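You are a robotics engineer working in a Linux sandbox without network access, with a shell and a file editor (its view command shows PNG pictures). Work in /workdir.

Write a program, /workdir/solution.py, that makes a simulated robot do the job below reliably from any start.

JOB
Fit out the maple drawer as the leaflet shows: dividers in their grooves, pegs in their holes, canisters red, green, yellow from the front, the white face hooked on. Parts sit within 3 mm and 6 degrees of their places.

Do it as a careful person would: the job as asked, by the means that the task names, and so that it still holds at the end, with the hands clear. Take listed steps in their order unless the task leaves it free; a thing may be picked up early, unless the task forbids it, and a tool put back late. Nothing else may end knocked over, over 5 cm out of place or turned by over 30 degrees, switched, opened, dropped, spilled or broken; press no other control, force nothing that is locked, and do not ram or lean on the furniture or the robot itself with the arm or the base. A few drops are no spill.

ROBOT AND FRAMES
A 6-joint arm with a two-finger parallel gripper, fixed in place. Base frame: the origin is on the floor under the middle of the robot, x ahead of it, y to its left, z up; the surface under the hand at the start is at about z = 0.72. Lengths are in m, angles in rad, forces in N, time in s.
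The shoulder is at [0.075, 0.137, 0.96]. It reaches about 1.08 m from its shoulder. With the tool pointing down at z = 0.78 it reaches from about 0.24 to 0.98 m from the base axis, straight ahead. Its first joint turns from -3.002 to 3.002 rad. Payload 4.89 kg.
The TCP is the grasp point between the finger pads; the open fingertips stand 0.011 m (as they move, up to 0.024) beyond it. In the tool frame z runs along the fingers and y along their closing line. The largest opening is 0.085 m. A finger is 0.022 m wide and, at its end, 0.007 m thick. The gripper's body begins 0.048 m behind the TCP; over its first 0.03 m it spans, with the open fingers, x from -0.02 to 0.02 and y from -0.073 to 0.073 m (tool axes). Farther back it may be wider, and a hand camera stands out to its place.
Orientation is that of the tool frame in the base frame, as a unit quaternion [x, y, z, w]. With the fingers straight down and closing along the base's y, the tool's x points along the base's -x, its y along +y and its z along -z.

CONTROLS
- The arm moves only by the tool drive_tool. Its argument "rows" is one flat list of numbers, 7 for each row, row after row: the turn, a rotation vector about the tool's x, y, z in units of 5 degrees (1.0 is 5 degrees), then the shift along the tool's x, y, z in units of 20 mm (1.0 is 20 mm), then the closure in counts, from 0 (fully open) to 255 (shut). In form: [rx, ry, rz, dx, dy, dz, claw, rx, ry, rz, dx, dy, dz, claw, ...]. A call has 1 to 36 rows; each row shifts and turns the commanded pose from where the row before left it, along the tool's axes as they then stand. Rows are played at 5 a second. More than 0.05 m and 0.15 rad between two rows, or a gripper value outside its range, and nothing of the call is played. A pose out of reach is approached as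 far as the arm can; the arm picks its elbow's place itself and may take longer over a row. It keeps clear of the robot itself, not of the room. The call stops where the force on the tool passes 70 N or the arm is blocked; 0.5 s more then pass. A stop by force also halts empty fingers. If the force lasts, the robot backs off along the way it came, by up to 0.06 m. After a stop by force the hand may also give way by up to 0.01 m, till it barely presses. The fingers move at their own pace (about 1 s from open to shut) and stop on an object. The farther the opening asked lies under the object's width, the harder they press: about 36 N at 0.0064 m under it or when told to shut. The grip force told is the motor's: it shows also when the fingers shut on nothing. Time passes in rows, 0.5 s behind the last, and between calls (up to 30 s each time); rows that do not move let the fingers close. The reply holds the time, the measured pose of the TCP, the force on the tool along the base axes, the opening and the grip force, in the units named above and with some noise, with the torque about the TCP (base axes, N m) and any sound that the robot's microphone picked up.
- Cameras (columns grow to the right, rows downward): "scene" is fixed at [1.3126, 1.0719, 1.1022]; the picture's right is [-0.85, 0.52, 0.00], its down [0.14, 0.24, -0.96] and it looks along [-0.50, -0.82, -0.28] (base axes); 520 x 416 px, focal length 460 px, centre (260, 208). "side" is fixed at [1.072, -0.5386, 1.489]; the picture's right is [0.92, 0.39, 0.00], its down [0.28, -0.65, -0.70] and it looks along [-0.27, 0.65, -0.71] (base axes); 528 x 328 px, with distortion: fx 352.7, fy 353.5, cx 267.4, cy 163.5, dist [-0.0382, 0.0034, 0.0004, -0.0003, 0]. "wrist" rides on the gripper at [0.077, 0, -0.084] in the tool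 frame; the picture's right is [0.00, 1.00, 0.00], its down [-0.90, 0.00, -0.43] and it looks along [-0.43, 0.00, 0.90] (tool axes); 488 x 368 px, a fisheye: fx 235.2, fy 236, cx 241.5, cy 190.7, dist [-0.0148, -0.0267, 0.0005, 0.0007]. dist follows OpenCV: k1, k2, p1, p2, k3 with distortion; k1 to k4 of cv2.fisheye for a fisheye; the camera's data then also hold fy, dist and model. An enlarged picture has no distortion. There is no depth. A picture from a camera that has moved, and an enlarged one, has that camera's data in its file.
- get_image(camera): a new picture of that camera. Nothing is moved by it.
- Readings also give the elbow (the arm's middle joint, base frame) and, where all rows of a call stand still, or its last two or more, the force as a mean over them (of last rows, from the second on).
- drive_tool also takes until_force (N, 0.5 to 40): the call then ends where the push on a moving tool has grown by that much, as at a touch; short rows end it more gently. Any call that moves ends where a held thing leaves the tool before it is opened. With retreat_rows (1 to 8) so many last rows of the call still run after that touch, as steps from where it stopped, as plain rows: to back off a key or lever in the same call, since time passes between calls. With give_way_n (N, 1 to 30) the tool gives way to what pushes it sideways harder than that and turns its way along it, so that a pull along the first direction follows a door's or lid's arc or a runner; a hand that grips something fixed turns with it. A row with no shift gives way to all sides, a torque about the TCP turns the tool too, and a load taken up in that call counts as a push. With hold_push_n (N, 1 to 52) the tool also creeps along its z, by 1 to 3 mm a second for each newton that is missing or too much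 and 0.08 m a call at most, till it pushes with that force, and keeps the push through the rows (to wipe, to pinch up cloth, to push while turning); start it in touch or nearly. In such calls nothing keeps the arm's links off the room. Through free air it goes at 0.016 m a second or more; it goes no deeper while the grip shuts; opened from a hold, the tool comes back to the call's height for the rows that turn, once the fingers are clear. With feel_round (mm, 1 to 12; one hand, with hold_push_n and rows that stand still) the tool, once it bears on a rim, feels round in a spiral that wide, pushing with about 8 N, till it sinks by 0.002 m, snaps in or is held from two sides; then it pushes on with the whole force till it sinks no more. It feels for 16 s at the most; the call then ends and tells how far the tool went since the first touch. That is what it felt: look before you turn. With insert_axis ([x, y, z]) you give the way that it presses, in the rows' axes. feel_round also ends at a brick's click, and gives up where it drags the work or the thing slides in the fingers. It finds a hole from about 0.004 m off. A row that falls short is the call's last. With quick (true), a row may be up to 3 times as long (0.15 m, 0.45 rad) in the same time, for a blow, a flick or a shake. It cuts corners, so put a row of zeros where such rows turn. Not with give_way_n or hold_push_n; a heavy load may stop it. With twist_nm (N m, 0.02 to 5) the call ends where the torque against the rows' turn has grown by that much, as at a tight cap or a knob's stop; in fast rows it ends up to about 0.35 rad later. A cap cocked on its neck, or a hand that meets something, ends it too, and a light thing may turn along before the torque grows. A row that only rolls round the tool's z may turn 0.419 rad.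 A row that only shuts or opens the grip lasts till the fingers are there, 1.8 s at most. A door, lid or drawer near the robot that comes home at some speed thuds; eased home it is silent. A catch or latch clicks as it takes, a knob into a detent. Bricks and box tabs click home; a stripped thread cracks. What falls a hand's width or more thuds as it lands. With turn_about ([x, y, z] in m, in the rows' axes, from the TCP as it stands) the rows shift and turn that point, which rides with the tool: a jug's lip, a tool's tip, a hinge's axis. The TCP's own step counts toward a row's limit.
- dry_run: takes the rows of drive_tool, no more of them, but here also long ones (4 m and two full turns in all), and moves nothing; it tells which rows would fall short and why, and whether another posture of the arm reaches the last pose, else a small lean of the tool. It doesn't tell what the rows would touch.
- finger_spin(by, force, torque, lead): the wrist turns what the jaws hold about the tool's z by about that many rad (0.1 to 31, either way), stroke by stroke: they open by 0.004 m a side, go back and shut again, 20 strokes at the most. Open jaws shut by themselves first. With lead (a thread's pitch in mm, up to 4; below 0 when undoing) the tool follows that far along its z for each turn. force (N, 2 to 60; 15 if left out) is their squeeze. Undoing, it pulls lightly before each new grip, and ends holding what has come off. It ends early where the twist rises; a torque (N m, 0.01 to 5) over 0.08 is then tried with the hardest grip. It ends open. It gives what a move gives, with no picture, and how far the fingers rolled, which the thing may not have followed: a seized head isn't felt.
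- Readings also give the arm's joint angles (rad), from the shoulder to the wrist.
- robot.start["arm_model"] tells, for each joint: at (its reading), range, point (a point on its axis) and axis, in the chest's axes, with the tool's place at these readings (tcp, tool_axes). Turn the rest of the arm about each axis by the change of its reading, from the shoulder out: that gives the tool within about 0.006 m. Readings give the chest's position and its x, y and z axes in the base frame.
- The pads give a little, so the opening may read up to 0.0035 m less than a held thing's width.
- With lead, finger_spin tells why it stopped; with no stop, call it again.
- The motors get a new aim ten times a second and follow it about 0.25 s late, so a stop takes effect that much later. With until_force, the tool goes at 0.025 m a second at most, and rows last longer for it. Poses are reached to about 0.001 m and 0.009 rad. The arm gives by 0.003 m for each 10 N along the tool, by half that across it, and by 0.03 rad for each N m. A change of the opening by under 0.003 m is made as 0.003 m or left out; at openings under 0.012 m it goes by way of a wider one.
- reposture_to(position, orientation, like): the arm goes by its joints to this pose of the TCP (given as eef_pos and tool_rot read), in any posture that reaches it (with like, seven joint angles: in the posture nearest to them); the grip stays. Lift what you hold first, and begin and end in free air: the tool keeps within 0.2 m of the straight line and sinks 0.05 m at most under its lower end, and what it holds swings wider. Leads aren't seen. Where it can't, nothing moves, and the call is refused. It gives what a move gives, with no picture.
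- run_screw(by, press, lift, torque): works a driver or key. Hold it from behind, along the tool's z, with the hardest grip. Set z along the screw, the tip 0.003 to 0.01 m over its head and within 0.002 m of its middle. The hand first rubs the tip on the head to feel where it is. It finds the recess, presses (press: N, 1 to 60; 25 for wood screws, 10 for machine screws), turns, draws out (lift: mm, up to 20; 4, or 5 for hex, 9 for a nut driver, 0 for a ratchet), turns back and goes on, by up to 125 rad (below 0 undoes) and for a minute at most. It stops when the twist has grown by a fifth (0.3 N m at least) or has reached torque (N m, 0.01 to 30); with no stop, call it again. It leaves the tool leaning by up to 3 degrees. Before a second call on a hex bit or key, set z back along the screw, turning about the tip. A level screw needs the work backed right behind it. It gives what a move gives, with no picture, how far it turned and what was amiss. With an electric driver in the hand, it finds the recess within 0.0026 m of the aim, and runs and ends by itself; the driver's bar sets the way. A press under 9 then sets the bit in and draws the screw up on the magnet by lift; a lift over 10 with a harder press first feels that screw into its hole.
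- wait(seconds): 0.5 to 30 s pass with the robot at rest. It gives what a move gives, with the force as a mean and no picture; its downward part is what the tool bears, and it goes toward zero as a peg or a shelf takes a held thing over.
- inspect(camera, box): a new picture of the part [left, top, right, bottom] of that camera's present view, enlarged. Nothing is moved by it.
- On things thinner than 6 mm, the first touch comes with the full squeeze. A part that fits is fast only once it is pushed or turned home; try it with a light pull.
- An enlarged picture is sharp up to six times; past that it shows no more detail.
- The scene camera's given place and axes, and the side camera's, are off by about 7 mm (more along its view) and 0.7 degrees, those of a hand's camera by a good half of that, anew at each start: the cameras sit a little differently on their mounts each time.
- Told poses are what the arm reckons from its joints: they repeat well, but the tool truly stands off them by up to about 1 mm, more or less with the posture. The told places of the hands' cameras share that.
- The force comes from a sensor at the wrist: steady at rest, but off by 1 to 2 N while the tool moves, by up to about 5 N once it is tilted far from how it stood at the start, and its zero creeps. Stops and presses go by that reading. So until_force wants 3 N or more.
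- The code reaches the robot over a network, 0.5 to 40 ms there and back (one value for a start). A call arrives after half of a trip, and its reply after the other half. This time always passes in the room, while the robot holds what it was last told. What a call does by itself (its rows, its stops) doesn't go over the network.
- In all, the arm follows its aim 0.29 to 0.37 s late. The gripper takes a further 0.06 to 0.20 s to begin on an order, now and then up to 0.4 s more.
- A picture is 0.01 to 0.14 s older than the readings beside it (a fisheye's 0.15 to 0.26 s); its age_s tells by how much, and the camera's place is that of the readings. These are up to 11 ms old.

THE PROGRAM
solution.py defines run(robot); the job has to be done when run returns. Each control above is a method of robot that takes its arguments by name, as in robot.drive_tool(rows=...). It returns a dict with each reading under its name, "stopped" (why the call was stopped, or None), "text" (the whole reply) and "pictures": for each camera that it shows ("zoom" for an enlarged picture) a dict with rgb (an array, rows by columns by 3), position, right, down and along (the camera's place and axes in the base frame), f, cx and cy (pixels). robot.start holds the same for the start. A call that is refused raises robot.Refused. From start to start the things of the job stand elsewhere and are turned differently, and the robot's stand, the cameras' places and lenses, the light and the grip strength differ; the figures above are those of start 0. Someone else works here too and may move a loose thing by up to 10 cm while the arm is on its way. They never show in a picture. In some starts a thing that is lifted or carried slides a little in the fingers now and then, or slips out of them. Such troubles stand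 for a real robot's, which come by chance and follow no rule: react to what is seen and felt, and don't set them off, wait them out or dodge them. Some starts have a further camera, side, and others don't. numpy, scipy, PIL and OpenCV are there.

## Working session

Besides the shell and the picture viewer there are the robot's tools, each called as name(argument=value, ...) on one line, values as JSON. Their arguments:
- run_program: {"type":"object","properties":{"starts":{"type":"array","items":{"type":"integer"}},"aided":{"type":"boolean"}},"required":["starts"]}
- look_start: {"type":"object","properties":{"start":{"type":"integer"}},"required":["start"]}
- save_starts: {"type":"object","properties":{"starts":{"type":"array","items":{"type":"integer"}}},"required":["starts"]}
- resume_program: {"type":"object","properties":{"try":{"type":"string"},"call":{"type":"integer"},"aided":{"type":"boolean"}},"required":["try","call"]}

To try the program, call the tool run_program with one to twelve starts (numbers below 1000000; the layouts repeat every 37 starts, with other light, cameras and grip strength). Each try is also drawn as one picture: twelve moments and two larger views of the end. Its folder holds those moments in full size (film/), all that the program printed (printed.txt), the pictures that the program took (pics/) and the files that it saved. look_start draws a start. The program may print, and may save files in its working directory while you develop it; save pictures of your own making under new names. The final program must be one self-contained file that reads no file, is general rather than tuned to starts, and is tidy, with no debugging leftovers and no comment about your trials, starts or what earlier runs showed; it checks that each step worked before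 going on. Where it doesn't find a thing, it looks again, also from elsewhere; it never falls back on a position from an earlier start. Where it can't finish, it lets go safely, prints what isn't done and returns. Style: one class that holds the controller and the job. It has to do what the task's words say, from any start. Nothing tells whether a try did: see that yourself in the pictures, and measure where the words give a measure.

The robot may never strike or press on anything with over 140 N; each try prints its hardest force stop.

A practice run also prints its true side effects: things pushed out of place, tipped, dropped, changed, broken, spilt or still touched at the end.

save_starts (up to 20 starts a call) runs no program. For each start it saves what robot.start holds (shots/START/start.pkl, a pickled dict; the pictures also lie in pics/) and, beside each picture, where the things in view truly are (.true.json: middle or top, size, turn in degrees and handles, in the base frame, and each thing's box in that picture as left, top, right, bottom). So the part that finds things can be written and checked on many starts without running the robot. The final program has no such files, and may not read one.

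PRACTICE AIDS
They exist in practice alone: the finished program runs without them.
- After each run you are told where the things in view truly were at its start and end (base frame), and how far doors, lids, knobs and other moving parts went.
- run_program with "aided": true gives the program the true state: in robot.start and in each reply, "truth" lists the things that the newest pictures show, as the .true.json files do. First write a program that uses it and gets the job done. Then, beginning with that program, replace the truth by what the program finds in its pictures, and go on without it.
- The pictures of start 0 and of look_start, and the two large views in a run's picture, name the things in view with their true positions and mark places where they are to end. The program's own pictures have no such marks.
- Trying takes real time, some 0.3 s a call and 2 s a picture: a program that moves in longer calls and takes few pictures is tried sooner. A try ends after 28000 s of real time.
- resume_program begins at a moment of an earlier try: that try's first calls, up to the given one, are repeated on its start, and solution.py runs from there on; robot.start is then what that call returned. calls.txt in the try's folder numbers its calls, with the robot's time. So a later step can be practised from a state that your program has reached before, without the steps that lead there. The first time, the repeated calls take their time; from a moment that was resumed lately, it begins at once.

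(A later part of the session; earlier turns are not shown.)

```bash
cd /workdir; ls; wc -l src/*.py; cat src/a_geometry.py
```

```text
build.py
cases.pkl
dev.py
devlib.py
dl.sh
dr_all.py
drawers.pkl
drops.py
e1.py
e2.py
e3.py
e4.py
e5.py
ed.py
efit.py
f2.py
f3.py
f4.py
fit_drawer.py
fit_rest.py
lay.py
layouts.pkl
lg.sh
lib0.py
mkD.sh
mock.py
mont.py
moved.py
ov.py
phys.py
pics
plan1.py
plan2.py
planD.py
planR.py
plan_test.py
pv.py
reach.py
runs
shots
solution.py
src
src_v1
src_v2
src_v3
src_v4
src_v5
src_v6
src_v7
src_v8
st.py
start0
t1.py
t10.py
t11.py
t12.py
t13.py
t14.py
t15.py
t16.py
t17.py
t18.py
t19.py
t2.py
t20.py
t21.py
t22.py
t23.py
t24.py
t25.py
t26.py
t27.py
t28.py
t29.py
t3.py
t30.py
t31.py
t32.py
t33.py
t34.py
t35.py
t36.py
t4.py
t5.py
t6.py
t7.py
t8.py
t9.py
tab.py
tab2.py
trace.py
view
   717 src/a_geometry.py
  1289 src/b_class.py
    88 src/z_dev.py
  2094 total
"""Fits out the maple drawer: dividers, pegs, canisters and the white face.

Lengths are in mm and angles in degrees, except where the robot is spoken to.
A pose is a 4 x 4 matrix. A thing's own frame lies in the middle of its foot,
with x along its length and z up.
"""
from functools import lru_cache, partial
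from itertools import islice, product
from types import SimpleNamespace

import cv2
import numpy as np
from scipy.optimize import least_squares
from scipy.spatial import ConvexHull
from scipy.spatial.transform import Rotation

inv = np.linalg.inv

TABLE = 720.0
DOWN = np.diag([-1.0, 1.0, -1.0, 1.0])

# The drawer. Its x points to the front and its y to the peg board.
RIM, FLOOR, BOARD = 78.0, 8.0, 20.0
LONG_GROOVES = (-92.65, -26.55, 36.35)
SHORT_GROOVES = (-34.0, 34.0)
HOLES = tuple(product((-62.0, 0.0, 62.0), (123.0, 69.0)))
HOOKS = (-122.0, 122.0)
CANISTER_PLACES = {"red": 66.0, "green": 0.0, "yellow": -66.0}

# By how much a thing's likeness to its colour exceeds that of the table or the drawer: unsure, and sure.
EXCESS = {"walnut": (0.015, 0.06), "red": (0.1, 0.3), "green": (0.06, 0.16), "yellow": (0.04, 0.14),
          "white": (0.06, 0.2)}


def frame(x=0.0, y=0.0, z=0.0, yaw=0.0, pitch=0.0, roll=0.0):
    pose = np.eye(4)
    pose[:3, :3] = Rotation.from_euler("ZYX", [yaw, pitch, roll], degrees=True).as_matrix()
    pose[:3, 3] = x, y, z
    return pose


def rigid(position, axes):
    pose = np.eye(4)
    pose[:3, :3] = Rotation.from_matrix(axes).as_matrix()
    pose[:3, 3] = position
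    return pose


def twist(change):
    """The pose of a shift and a rotation vector in rad."""
    return rigid(change[:3], Rotation.from_rotvec(change[3:]).as_matrix())


def shifted(pose, x=0.0, y=0.0, z=0.0):
    """The pose moved along the base axes."""
    return frame(x, y, z) @ pose


def carried(pose, points):
    return np.asarray(points, float) @ pose[:3, :3].T + pose[:3, 3]


def heading(pose):
    return float(np.degrees(np.arctan2(pose[1, 0], pose[0, 0])))


def levelled(pose):
    return frame(*pose[:3, 3], yaw=heading(pose))


def apart(one, other):
    """Distance and angle between two poses."""
    turn = Rotation.from_matrix(one[:3, :3].T @ other[:3, :3]).magnitude()
    return float(np.linalg.norm(one[:3, 3] - other[:3, 3])), float(np.degrees(turn))


def between(start, end, count):
    """So many evenly spaced poses after the start, the last of them the end."""
    turn = Rotation.from_matrix(start[:3, :3].T @ end[:3, :3]).as_rotvec()
    return [rigid((1 - share) * start[:3, 3] + share * end[:3, 3],
                  start[:3, :3] @ Rotation.from_rotvec(share * turn).as_matrix())
            for share in np.arange(1, count + 1) / count]


def ramp(value, low, high):
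    return np.clip((value - low) / (high - low), 0.0, 1.0)


def chain(points, closed=False):
    points = [np.array(point, float) for point in points]
    return list(zip(points, points[1:] + points[:closed]))


def rectangle(x0, x1, y0, y1, z):
    return chain([(x0, y0, z), (x1, y0, z), (x1, y1, z), (x0, y1, z)], closed=True)


def ring(x, y, z, radius, count=12):
    return [(x + radius * np.cos(angle), y + radius * np.sin(angle), z)
            for angle in np.arange(count) * 2 * np.pi / count]


def lattice(*ranges):
    return list(product(*(np.linspace(*span) for span in ranges)))


def corners(box):
    return list(product(*zip(*box)))


def shape(colour, borders=(), creases=(), cloud=(), boxes=(), marks=None, patches=(), moat=(), telltales=()):
    """The model of a thing.

    borders: edges that have the thing's colour to their left, seen from above.
    creases: edges about whose sides nothing is known.
    cloud:   points whose convex hull gives the silhouette.
    boxes:   solid parts, which hide what lies behind them.
    marks:   level edges by which it is searched for; the borders if left out.
    patches, moat: points that have its colour, and points that don't.
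    telltales: edges that tell which way up it is.
    """
    def array(items, *form):
        return np.array(list(items), float).reshape(-1, *form)

    return SimpleNamespace(
        colour=colour, borders=array(borders, 2, 3), creases=array(creases, 2, 3),
        cloud=array(cloud, 3), boxes=array(boxes, 2, 3),
        marks=array(borders if marks is None else marks, 2, 3),
        patches=array(patches, 3), moat=array(moat, 3), telltales=array(telltales, 2, 3))


def middle_of(model):
    return (model.cloud.min(0) + model.cloud.max(0)) / 2


def drawer_shape():
    half = 4.6

    def groove(at, wall, depth, along):
        ends = [(wall, at - along), (wall + depth, at - along), (wall + depth, at + along), (wall, at + along)]
        return [(x, y, RIM) for x, y in ends]

    back = [point for y in LONG_GROOVES[::-1] for point in groove(y, -100, -4, -half)]
    side = [(x, y, z) for at in SHORT_GROOVES for y, x, z in groove(at, -150, -4, half)]
    front = [point for y in LONG_GROOVES for point in groove(y, 100, 4, half)]
    outer = [(112, -133), (112, -162), (-112, -162), (-112, 162), (112, 162), (112, 133), (100, 133),
             (100, 150), (-100, 150)]
    frame_top = [(x, y, RIM) for x, y in outer] + back + [(-100, -150, RIM)] + side
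    frame_top += [(100, -150, RIM), (100, -133, RIM)]
    front_top = [(112, 111, RIM), (112, -111, RIM), (100, -111, RIM)] + front + [(100, 111, RIM)]
    holes = [edge for x, y in HOLES for edge in chain(ring(x, y, BOARD, 4.35)[::-1], closed=True)]
    creases = [((-100, 41.9, BOARD), (100, 41.9, BOARD))]
    for sign in (-half, half):
        creases += [((x, y + sign, RIM), (x, y + sign, FLOOR)) for x in (-100, 100) for y in LONG_GROOVES]
        creases += [((x + sign, -150, RIM), (x + sign, -150, FLOOR)) for x in SHORT_GROOVES]
    boxes = [((-112, -162, 0), (-104, 162, RIM)), ((104, -111, 0), (112, 111, RIM)),
             ((104, -162, 0), (112, 162, RIM - 6)), ((-112, -162, 0), (112, -154, RIM)),
             ((-112, 150, 0), (112, 162, RIM)), ((-112, 41.9, 0), (112, 162, BOARD))]
    cuts = [-150] + [y + sign for y in LONG_GROOVES for sign in (-half, half)] + [150]
    for low, high in zip(cuts[::2], cuts[1::2]):
        boxes += [((-112, low, 0), (-100, high, RIM)), ((100, max(low, -111), 0), (112, min(high, 111), RIM))]
    cuts = [-112] + [x + sign for x in SHORT_GROOVES for sign in (-half, half)] + [112]
    boxes += [((low, -162, 0), (high, -150, RIM)) for low, high in zip(cuts[::2], cuts[1::2])]
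    rim = rectangle(-112, 112, -162, 162, RIM) + rectangle(-100, 100, -150, 150, RIM)
    return shape("maple", borders=chain(frame_top[::-1], True) + chain(front_top[::-1], True) + holes,
                 creases=creases, boxes=boxes, marks=rim + holes,
                 patches=lattice((-106, 106, 2), (-156, 156, 9), (RIM, RIM, 1)))


def divider_shape(length, notches):
    """A notch is given by its x and the z of the edge that it is cut into."""
    box = ((-length / 2, -4, 0), (length / 2, 4, 45))
    cuts = [((x + side, -4, z), (x + side, 4, z)) for x, z in notches for side in (-4.6, 4.6)]
    rims = [edge for (x, z), y in product(notches, (-4, 4))
            for edge in chain([(x - 4.6, y, z), (x - 4.6, y, 22.5), (x + 4.6, y, 22.5), (x + 4.6, y, z)])]
    ends = [((x, -4, 45), (x, 4, 45)) for x in (-length / 2, length / 2)]
    return shape("walnut", creases=[cut for cut in cuts if cut[0][2]] + ends, cloud=corners(box), boxes=[box],
                 telltales=cuts + rims,
                 marks=rectangle(-length / 2, length / 2, -4, 4, 45),
                 patches=lattice((4 - length / 2, length / 2 - 4, 12), (0, 0, 1), (45, 45, 1)),
                 moat=lattice((-length / 2 - 8, length / 2 + 8, 2), (-2, 2, 2), (45, 45, 1)))


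def peg_shape():
    top = ring(0, 0, 66, 6.6, 16)
    return shape("walnut", creases=chain(top, closed=True), boxes=[((-4, -4, 11), (4, 4, 65))],
                 cloud=ring(0, 0, 11.2, 7.9, 32) + ring(0, 0, 63, 7.9, 32) + ring(0, 0, 66, 6.6, 32),
                 marks=chain(ring(0, 0, 66, 7.0, 12), closed=True),
                 telltales=chain(ring(0, 0, 0, 3.6), closed=True) + list(zip(ring(0, 0, 1, 4), ring(0, 0, 10, 4))),
                 patches=ring(0, 0, 66, 4, 4) + [(0, 0, 30), (0, 0, 48)])


def rounded(box, radius):
    """Points that span a box with rounded edges."""
    ball = [point for lift in np.radians((-90, -60, -30, 0, 30, 60, 90))
            for point in ring(0, 0, radius * np.sin(lift), radius * np.cos(lift))]
    return [np.add(corner, point) for corner in corners(np.add(box, [[radius], [-radius]])) for point in ball]


def canister_shape(colour):
    lid, tin = ((-32, -26, 54), (32, 26, 68)), ((-31.4, -25.4, 0), (31.4, 25.4, 56))
    return shape(colour, cloud=rounded(lid, 4) + rounded(tin, 5.5),
                 boxes=[((-30, -24, 2), (30, 24, 66))], marks=rectangle(-31, 31, -25, 25, 67),
                 telltales=rectangle(-32, 32, -26, 26, 54) + rectangle(-32, 32, -26, 26, 52.2),
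                 patches=lattice((-27, 27, 3), (-21, 21, 3), (68, 68, 1)) + lattice((-24, 24, 2), (-18, 18, 2), (8, 8, 1)))


def face_shape():
    """The hooks are on its -y side and the handle is on the other."""
    board = ((-170, -9, 0), (170, 9, 90))
    hooks = [edge for x in HOOKS
             for edge in chain([(x - 10, -9, 72.5), (x - 10, -25.5, 72.5), (x + 10, -25.5, 72.5), (x + 10, -9, 72.5)])]
    top = rectangle(-170, 170, -9, 9, 90)
    bar = [((-50, y, z), (50, y, z)) for y, z, _ in ring(29.5, 45, 0, 4, 4)]
    tabs = [edge for x in HOOKS
            for edge in chain([(x - 10, -25.5, 72.5), (x - 10, -25.5, 60), (x + 10, -25.5, 60), (x + 10, -25.5, 72.5)])]
    fittings = [((x - 10, -25.5, 60), (x + 10, -9, 72.5)) for x in HOOKS] + [((-50, 25.5, 41), (50, 33.5, 49))]
    fittings += [((x - 3, 9, 42), (x + 3, 26, 48)) for x in (-32, 32)]
    return shape("white", creases=top + hooks, cloud=corners(board), marks=top + hooks,
                 boxes=[board] + fittings, telltales=hooks + tabs + bar,
                 patches=lattice((-165, 165, 12), (-5, 5, 2), (90, 90, 1)),
                 moat=lattice((-178, 178, 2), (-5, 5, 3), (90, 90, 1)))


def leaflet_shape():
    """It leans back to its -x side and is wide along its y."""
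    panel = [(-56.5, -210, 263), (96.5, -210, 2), (96.5, 210, 2), (-56.5, 210, 263)]
    return shape("white", borders=chain(panel, closed=True), marks=[panel[1:3], panel[::3]],
                 patches=[(x, y, z) for x, z in ((-52, 258), (92, 8)) for y in np.linspace(-203, 203, 8)],
                 moat=[(x, y, z) for x, z in ((-52, 258), (92, 8)) for y in (-220, 220)])


def joined(members, *extra_marks):
    """One model to search for, of several (shape, pose) that stand together."""
    return shape(members[0][0].colour,
                 marks=[edge for model, pose in members for edge in carried(pose, model.marks)] + list(extra_marks),
                 patches=[point for model, pose in members for point in carried(pose, model.patches)],
                 moat=[point for model, pose in members for point in carried(pose, model.moat)])


def hand_boxes(opening):
    """The gripper's solid parts in the tool frame."""
    tip, inner = fingertip(opening), opening / 2
    boxes = [((-22, -75, -100), (22, 75, -44))]
    for near, far in (((-12, inner - 1.0, tip - 39), (12, inner + 17, tip + 1)),
                      ((-21, min(inner - 2.5, 20), -60), (21, 75, tip - 33))):
        boxes += [(near, far), ((near[0], -far[1], near[2]), (far[0], -near[1], far[2]))]
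    return np.array(boxes, float)


def fingertip(opening):
    """How far the fingertips stand beyond the TCP."""
    return float(np.interp(opening, (16, 35, 52, 64, 85), (24, 23, 20.4, 17.6, 10.5)))


def hidden(eye, points, boxes):
    """Which of the points lie behind one of the boxes."""
    rays = (points - eye)[:, None]
    rays = np.where(abs(rays) < 1e-9, 1e-9, rays)
    one, other = (boxes[:, 0] + 0.2 - eye) / rays, (boxes[:, 1] - 0.2 - eye) / rays
    enter, leave = np.minimum(one, other).max(2), np.maximum(one, other).min(2)
    return ((enter < leave) & (enter < 1) & (leave > 0)).any(1)


def pixels(view, points):
    """Where points of the camera's frame show in its picture."""
    return points[..., :2] / np.maximum(points[..., 2:], 1.0) * view.focal + view.centre


def sample(image, places):
    places = places.astype(np.float32)
    return cv2.remap(image, places[..., 0], places[..., 1], cv2.INTER_LINEAR, borderMode=cv2.BORDER_REPLICATE)


def likeness(colour, rgb):
    """A measure that is higher on a thing of that colour than on what is round it."""
    red, green, blue = np.moveaxis(rgb + 4.0, -1, 0)
    if colour == "walnut":
        return (np.log(red / green) - 0.3 * np.log(green / blue)) / 2
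    if colour == "red":
        return (red - green) / (red + green)
    if colour == "green":
        return (green - red) / (red + green)
    if colour == "yellow":
        return (green - blue) / (green + blue + 20) - 1.5 * abs(red - green) / (red + green + 20)
    return np.log(blue if colour == "white" else red + green) / 2


def coloured(colour, rgb):
    """How well each pixel has that colour, from 0 to 1."""
    warm, yellow = likeness("red", rgb), likeness("red", rgb[..., (1, 2, 0)])
    if colour == "walnut":
        return ramp(warm, 0.10, 0.17) * ramp(warm, 0.5, 0.4)
    if colour == "red":
        return ramp(warm, 0.30, 0.45)
    if colour == "green":
        return ramp(warm, -0.12, -0.22)
    if colour == "yellow":
        return ramp(yellow, 0.20, 0.32) * ramp(warm, 0.26, 0.18)
    bright = rgb.sum(-1) / np.median(rgb.sum(-1))
    if colour == "maple":
        return ramp(yellow, 0.02, 0.06) * ramp(bright, 0.9, 1.2)
    return ramp(abs(warm) + abs(yellow), 0.18, 0.10) * ramp(bright, 1.1, 1.4)


def scan(view, model, around, reach, turns, count=3):
    """The likeliest poses of an upright thing within reach of a pose, best first.

    The picture is redrawn from above at each height of the model; the model is
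    then laid over it at every place and turn, first coarsely and then finely.
    """
    step, stride, bins = 1.25, 3, 8
    spacing = max(3.0, np.linalg.norm(np.diff(model.marks, axis=1), axis=2).sum() / 150)
    points, normals = [], []
    for start, end in model.marks:
< truncated lines 413-534 >
...pull, -np.cross(hits.seen, hits.pull)])
                found.append(hits)
        if not found:
            return SimpleNamespace(pose=pose, lens=np.eye(4), quality=0.0, hits=[])
        rows = np.concatenate(rows)
        offsets, width, scale, trust, share, sided = (
            np.concatenate([getattr(hits, name) for hits in found])
            for name in ("offsets", "width", "scale", "trust", "share", "sided"))
        noise, step = np.hypot(0.4, 0.05 * scale), np.zeros(12)
        for slack in (1.0, 0.6, 0.4, 0.3, 0.25, 0.25):
            miss = offsets - rows @ step
            weights = trust * share / noise ** 2 / (1 + (miss / np.maximum(slack * width, noise)) ** 2) ** 2
            step = np.linalg.solve(rows.T @ (rows * weights[:, None]) + np.diag(stiffness),
                                   rows.T @ (weights * offsets) - stiffness * change)
        change += step
        close = abs(offsets - rows @ step) < np.maximum(1.0, 0.3 * scale)
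        quality = float((close * trust)[sided].mean()) if sided.any() else 0.0
    return SimpleNamespace(pose=pivot @ twist(change[:6]) @ start, lens=twist(change[6:]), quality=quality, hits=found)


def slide(views, model, pose, axis, span, blockers=()):
    """Moves a long thing along one of its axes till its ends agree with the pictures too."""
    def support(offset):
        moved = pose @ frame(*(offset * np.eye(3)[axis]))
        found = [hits for view in views if (hits := match(view, model, moved, pace, blockers)) is not None]
        score = sum((hits.trust * hits.share * np.exp(-(hits.offsets / hits.width) ** 2)).sum() for hits in found)
        return score / (sum(hits.share.sum() for hits in found) + 1.0) - 0.01 * abs(offset) / span

    pace = span / 12
    return pose @ frame(*(max(np.linspace(-span, span, 25), key=support) * np.eye(3)[axis]))


def render(view, solids):
    """For each pixel, the depth of the nearest of the (box, pose) pairs and a number for its side."""
    size = view.image.shape[:2]
    flat = (np.indices(size)[::-1].reshape(2, -1).T - view.centre) / view.focal
    rays = np.c_[flat, np.ones(len(flat))].T.astype(np.float32)
    depth, sides = np.full(len(flat), 5000.0), np.full(len(flat), -1)
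    for number, (box, pose) in enumerate(solids):
        local = (inv(pose) @ view.camera).astype(np.float32)
        ends = (np.array(box, np.float32) - local[:3, 3])[..., None] / (local[:3, :3] @ rays + 1e-9)
        entries = np.minimum(*ends)
        enter = entries.max(0)
        hit = (enter < np.maximum(*ends).min(0)) & (enter > 0) & (enter < depth)
        depth[hit], sides[hit] = enter[hit], 3 * number + entries[:, hit].argmax(0)
    return depth.reshape(size), sides.reshape(size)


def strange_colour(view, model, plain, others):
    """Votes from -1 to 1 on whether pixels have more of a thing's colour than the surface that should show there.

    There are none on the others, which may have that colour too.
    """
    hand = [(box, view.tool) for box in hand_boxes(view.opening)]
    depth, sides = render(view, plain + [(np.add(box, [[-2], [2]]), pose) for box, pose in others + hand])
    like, votes = cv2.GaussianBlur(likeness(model.colour, view.image), (0, 0), 1.0), np.zeros(depth.shape)
    for side in np.unique(sides[(sides >= 0) & (sides < 3 * len(plain))]):
        surface = sides == side
        votes[surface] = 2 * ramp(like[surface] - np.percentile(like[surface], 40), *EXCESS[model.colour]) - 1
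    return depth, votes


def skin(cloud, count, random):
    """Points spread evenly over a convex hull, and the outward normals there."""
    hull = ConvexHull(cloud)
    facets = cloud[hull.simplices]
    areas = np.linalg.norm(np.cross(facets[:, 1] - facets[:, 0], facets[:, 2] - facets[:, 0]), axis=1)
    drawn = random.choice(len(areas), 20 * count, p=areas / areas.sum())
    points = np.einsum("ni,nij->nj", random.dirichlet((1, 1, 1), len(drawn)), facets[drawn])
    chosen, distances = [], np.full(len(points), np.inf)
    for _ in range(count):
        chosen.append(distances.argmax())
        distances = np.minimum(distances, np.linalg.norm(points - points[chosen[-1]], axis=1))
    return points[chosen], hull.equations[drawn[chosen], :3]


def as_blockers(solids):
    return [(np.array([box], float), where) for box, where in solids]


def fit_freely(views, model, pose, blockers):
    """Fits a thing that may lie any way up."""
    extents, spread = np.ptp(model.cloud, axis=0), (8, 8, 8, 12, 12, 12)
    reaches = (12, 8, 5, 3, 2) if extents.max() > 250 else (5, 3, 2)
    pose = fit(views, model, pose, spread, reaches, blockers, pivot=pose @ frame(*middle_of(model))).pose
    pose = slide(views, model, pose, extents.argmax(), extents.max() / 7, blockers)
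    return fit(views, model, pose, spread, (2, 1.2, 0.7), blockers, pivot=pose @ frame(*middle_of(model)))


def telltales_shown(views, model, pose, blockers):
    """Above zero if the pictures show a thing's telltales where this pose puts them, below if they don't."""
    signs = shape(model.colour, creases=model.telltales, boxes=model.boxes)
    seen = [match(view, signs, pose, 1.0, blockers) for view in views if len(signs.creases)]
    seen = [hits for hits in seen if hits is not None]
    return sum(((hits.trust - 0.4) * hits.share).sum() for hits in seen) / (sum(hits.share.sum() for hits in seen) + 10)


def right_way_up(views, model, pose, blockers):
    """Of the poses that give a thing about the same outline, the fit that shows its telltales."""
    centre, extents = frame(*middle_of(model)), np.ptp(model.cloud, axis=0)
    flips = [rigid((0, 0, 0), axes) for axes in Rotation.create_group("O").as_matrix()
             if (abs(axes) @ extents / extents).max() < 1.35]

    def support(found):
        return telltales_shown(views, model, found.pose, blockers) + found.quality + 0.04 * found.pose[2, 2]

    poses = [pose @ centre @ flip @ inv(centre) for flip in flips]
    reaches = [(2, 1.2, 0.7) if abs(abs(flip[:3, :3]) @ extents - extents).max() < 5 else (8, 5, 3, 2, 1.2, 0.7)
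               for flip in flips]
    return max((fit(views, model, flipped, (2 * reach[0],) * 6, reach, blockers, pose @ centre)
                for flipped, reach in zip(poses, reaches)), key=support)


def hunt(views, model, around, reach, plain, others, guesses):
    """The likeliest poses of a thing that may lie any way up within reach of a point, best first.

    Poses are drawn at random where the pictures show its colour, and are then
    shaken and sifted till their outlines take in the most votes. The best of
    them, and the guesses, are fitted to the edges.
    """
    random = np.random.default_rng(0)
    maps = [(view, *strange_colour(view, model, plain, others)) for view in views]
    middle, half = middle_of(model), np.ptp(model.cloud, axis=0) / 2
    points, normals = skin(model.cloud - middle, 160, random)
    levers = np.sqrt(half @ half - half ** 2)

    def votes_at(spots):
        for view, depth, votes in maps:
            seen = carried(inv(view.camera), spots)
            places = pixels(view, seen).round().astype(int)
            columns, rows = np.moveaxis(np.clip(places, 0, np.array(depth.shape[::-1]) - 1), -1, 0)
            shown = (columns == places[..., 0]) & (rows == places[..., 1]) & (seen[..., 2] < depth[rows, columns] + 3)
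            yield view, votes[rows, columns] * shown

    def scores(centres, turns, number=None):
        axes = turns.as_matrix().transpose(0, 2, 1)
        spots, total = centres[:, None] + points[:number] @ axes, 0.0
        for view, votes in votes_at(spots):
            toward = turns.inv().apply(view.camera[:3, 3] - centres)
            facing = np.maximum(toward @ normals[:number].T / np.linalg.norm(toward, axis=1, keepdims=True), 0)
            total += 4 * (votes * facing).mean(1) / len(maps)
        return total - 0.02 * np.maximum(TABLE - 2 - spots[..., 2].min(1), 0)

    spots = random.uniform((-reach, -reach, 2), (reach, reach, 130), (300000, 3)) + (*around[:2], TABLE)
    odds = np.maximum(sum(votes for _, votes in votes_at(spots)), 0) ** 4 + 1e-9
    centres, turns = random.choice(spots, 20000, p=odds / odds.sum()), Rotation.random(20000, random)
    keep = np.argsort(-scores(centres, turns, 40))[:800]
    centres, turns = centres[keep], turns[keep]
    best = scores(centres, turns)
    for step in np.geomspace(9, 1, 140):
        keep = np.argsort(-best)[:int(40 + 50 * step)]
        centres, turns, best = centres[keep], turns[keep], best[keep]
        shifts, spins = step * random.random((2, len(keep), 3)) ** 2 * random.choice((-1.5, 1.5), (2, len(keep), 3))
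        moved, turned = centres + turns.apply(shifts * np.cbrt(half / 8)), turns * Rotation.from_rotvec(spins / levers)
        tried = scores(moved, turned)
        better = (tried > best)[:, None]
        centres, best = np.where(better, moved, centres), np.maximum(tried, best)
        turns = Rotation.from_quat(np.where(better, turned.as_quat(), turns.as_quat()))
    poses, extents = [], np.einsum("nij,j,nkj->nik", turns.as_matrix(), half, turns.as_matrix())
    while len(poses) < 6 and best.max() > 0:
        first = best.argmax()
        poses.append(rigid(centres[first], turns[first].as_matrix()) @ frame(*-middle))
        best[np.linalg.norm(centres - centres[first], axis=1) + abs(extents - extents[first]).max((1, 2)) < 8] = 0
    fits = [fit_freely(views, model, pose, as_blockers(plain + others)) for pose in poses + guesses]
    best = scores(np.array([carried(found.pose, middle) for found in fits]),
                  Rotation.from_matrix([found.pose[:3, :3] for found in fits]))
    return sorted(((float(score * found.quality), found.pose) for score, found in zip(best, fits)),
                  key=lambda item: -item[0])


def beads(start, end, radius):
    """Spheres (x, y, z, radius) that fill a rod."""
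    count = int(np.linalg.norm(np.subtract(end, start)) / (0.6 * radius)) + 2
    return np.c_[np.linspace(start, end, count), np.full(count, radius)]


def moved_beads(pose, spheres):
    return np.c_[carried(pose, spheres[:, :3]), spheres[:, 3]]


@lru_cache(256)
def hand_beads(opening):
    tip, side = fingertip(opening), opening / 2
    rods = [((0, 0, -65), (0, 0, -90), 24), ((0, 0, -120), (0, 0, -242), 42),
            ((80, 0, -101), (80, 0, -101), 21), ((-42, 0, -102), (-42, 0, -102), 24)]
    for sign in (-1, 1):
        rods += [((x, sign * (side + 4), tip - 4), (x, sign * (side + 4), tip - 16), 4) for x in (-7, 0, 7)]
        rods += [((x, sign * (side + 7), tip - 22), (x, sign * (side + 7), tip - 40), 7) for x in (-5, 5)]
        rods += [((0, sign * (side + 12), tip - 52), (0, sign * 52, -80), 20)]
    tips = [(x, sign * (side + y), tip, 0) for x, sign, y in product((-11, 11), (-1, 1), (0, 7))]
    return np.concatenate([beads(*rod) for rod in rods] + [tips])


def box_beads(box):
    """Spheres that cover a box's faces."""
    low, high = np.array(box, float)
    points = np.array(lattice(*((a, b, int((b - a) / 12) + 2) for a, b in zip(low, high))))
    points = points[((points == low) | (points == high)).any(1)]
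    return np.c_[points, np.zeros(len(points))]


def arm_beads(base, tool, slack=0):
    """Spheres that fill the arm's links with the tool at a pose; None if it can't get there.

    slack is taken off the margins that are kept from full stretch (mm) and from the roll's stop (degrees).
    """
    upper, fore, offset, up = 425.0, 392.0, 133.5, np.array([0.0, 0.0, 1.0])
    wrist = tool[:3, 3] - 242 * tool[:3, 2] - base
    radius = np.hypot(*wrist[:2])
    if radius < offset + 40:
        return None
    swing = np.arctan2(wrist[1], wrist[0]) - np.arcsin(offset / radius)
    ahead, left = np.array([np.cos(swing), np.sin(swing), 0]), np.array([-np.sin(swing), np.cos(swing), 0])
    link = np.cross(tool[:3, 2], left)
    if np.linalg.norm(link) < 0.3:
        return None
    link /= np.linalg.norm(link)
    end = wrist - 100 * link - offset * left
    span = np.linalg.norm(end)
    if not 160 < span < upper + fore - 3 + slack or link @ tool[:3, 0] > np.cos(np.radians(10 - slack)):
        return None
    bend = np.arccos(min((upper ** 2 + span ** 2 - fore ** 2) / (2 * upper * span), 1.0))
    rise = np.arctan2(end[2], end @ ahead) + bend
    elbow = upper * (np.cos(rise) * ahead + np.sin(rise) * up)
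    rods = [(138 * left, elbow + 138 * left, 52), (elbow + 150 * left, elbow, 60), (elbow, end, 42),
            (end - 15 * left, end + offset * left, 45), (end + offset * left, wrist, 45)]
    return np.concatenate([beads(base + start, base + stop, size) for start, stop, size in rods])


def clearances(points, obstacles):
    """How far each point is from the nearest of the (box, pose) pairs; below zero inside one."""
    boxes, poses = (np.array(column, float) for column in zip(*obstacles))
    local = (points - poses[:, None, :3, 3]) @ poses[:, :3, :3]
    x, y, z = np.moveaxis(np.maximum(boxes[:, :1] - local, local - boxes[:, 1:]), -1, 0)
    outside = np.sqrt(np.maximum(x, 0) ** 2 + np.maximum(y, 0) ** 2 + np.maximum(z, 0) ** 2)
    return (outside + np.minimum(np.maximum(np.maximum(x, y), z), 0)).min(0)


def gap(spheres, obstacles):
    """The least distance between spheres and (box, pose) pairs."""
    if not obstacles:
        return 1000.0
    return float((clearances(spheres[:, :3], obstacles) - spheres[:, 3]).min())


def backed_off(tools, checks):
    """Draws tools back along their fingers till they pass the checks, each of spheres against (box, pose) pairs.

    Only those that then have room are returned.
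    """
    tools, lack = np.array(tools), np.ones(len(tools))
    for attempt in range(10):
        tight = np.flatnonzero(lack > 0)
        if len(tight):
            tools[tight, :3, 3] -= (lack[tight, None] + 0.3 * attempt) * tools[tight, :3, 2] * (attempt > 0)
            gaps = []
            for spheres, obstacles in checks:
                points = spheres[:, :3] @ tools[tight, :3, :3].transpose(0, 2, 1) + tools[tight, None, :3, 3]
                gaps.append(clearances(points.reshape(-1, 3), obstacles).reshape(len(tight), -1) - spheres[:, 3])
            lack[tight] = 2.1 - np.hstack(gaps).min(1)
    return tools[lack <= 0]


def grip_at(x, z, tilt=0.0, yaw=0.0):
    """A tool pose in a thing's frame; a positive tilt leans the wrist to the camera's side."""
    return frame(yaw=yaw) @ frame(x, 0, z, pitch=-tilt) @ DOWN


def hold(cost, grasp, opening, askew=np.eye(4)):
    """A way to take a part: the tool comes to grip in its frame, and has it at grasp once the fingers have squared it."""
    return SimpleNamespace(cost=cost, grip=askew @ grasp, grasp=grasp, opening=opening)


def slant(tool):
    """How far a tool is from pointing straight down."""
    return float(np.degrees(np.arccos(np.clip(-tool[2, 2], -1, 1))))


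def hover_over(tool):
    """From where the fingers go to a grip: back, and up as far as that keeps them either side of the part."""
    return tool @ frame(16 * tool[2, 0], 0, 16 * tool[2, 2] - 30)
```

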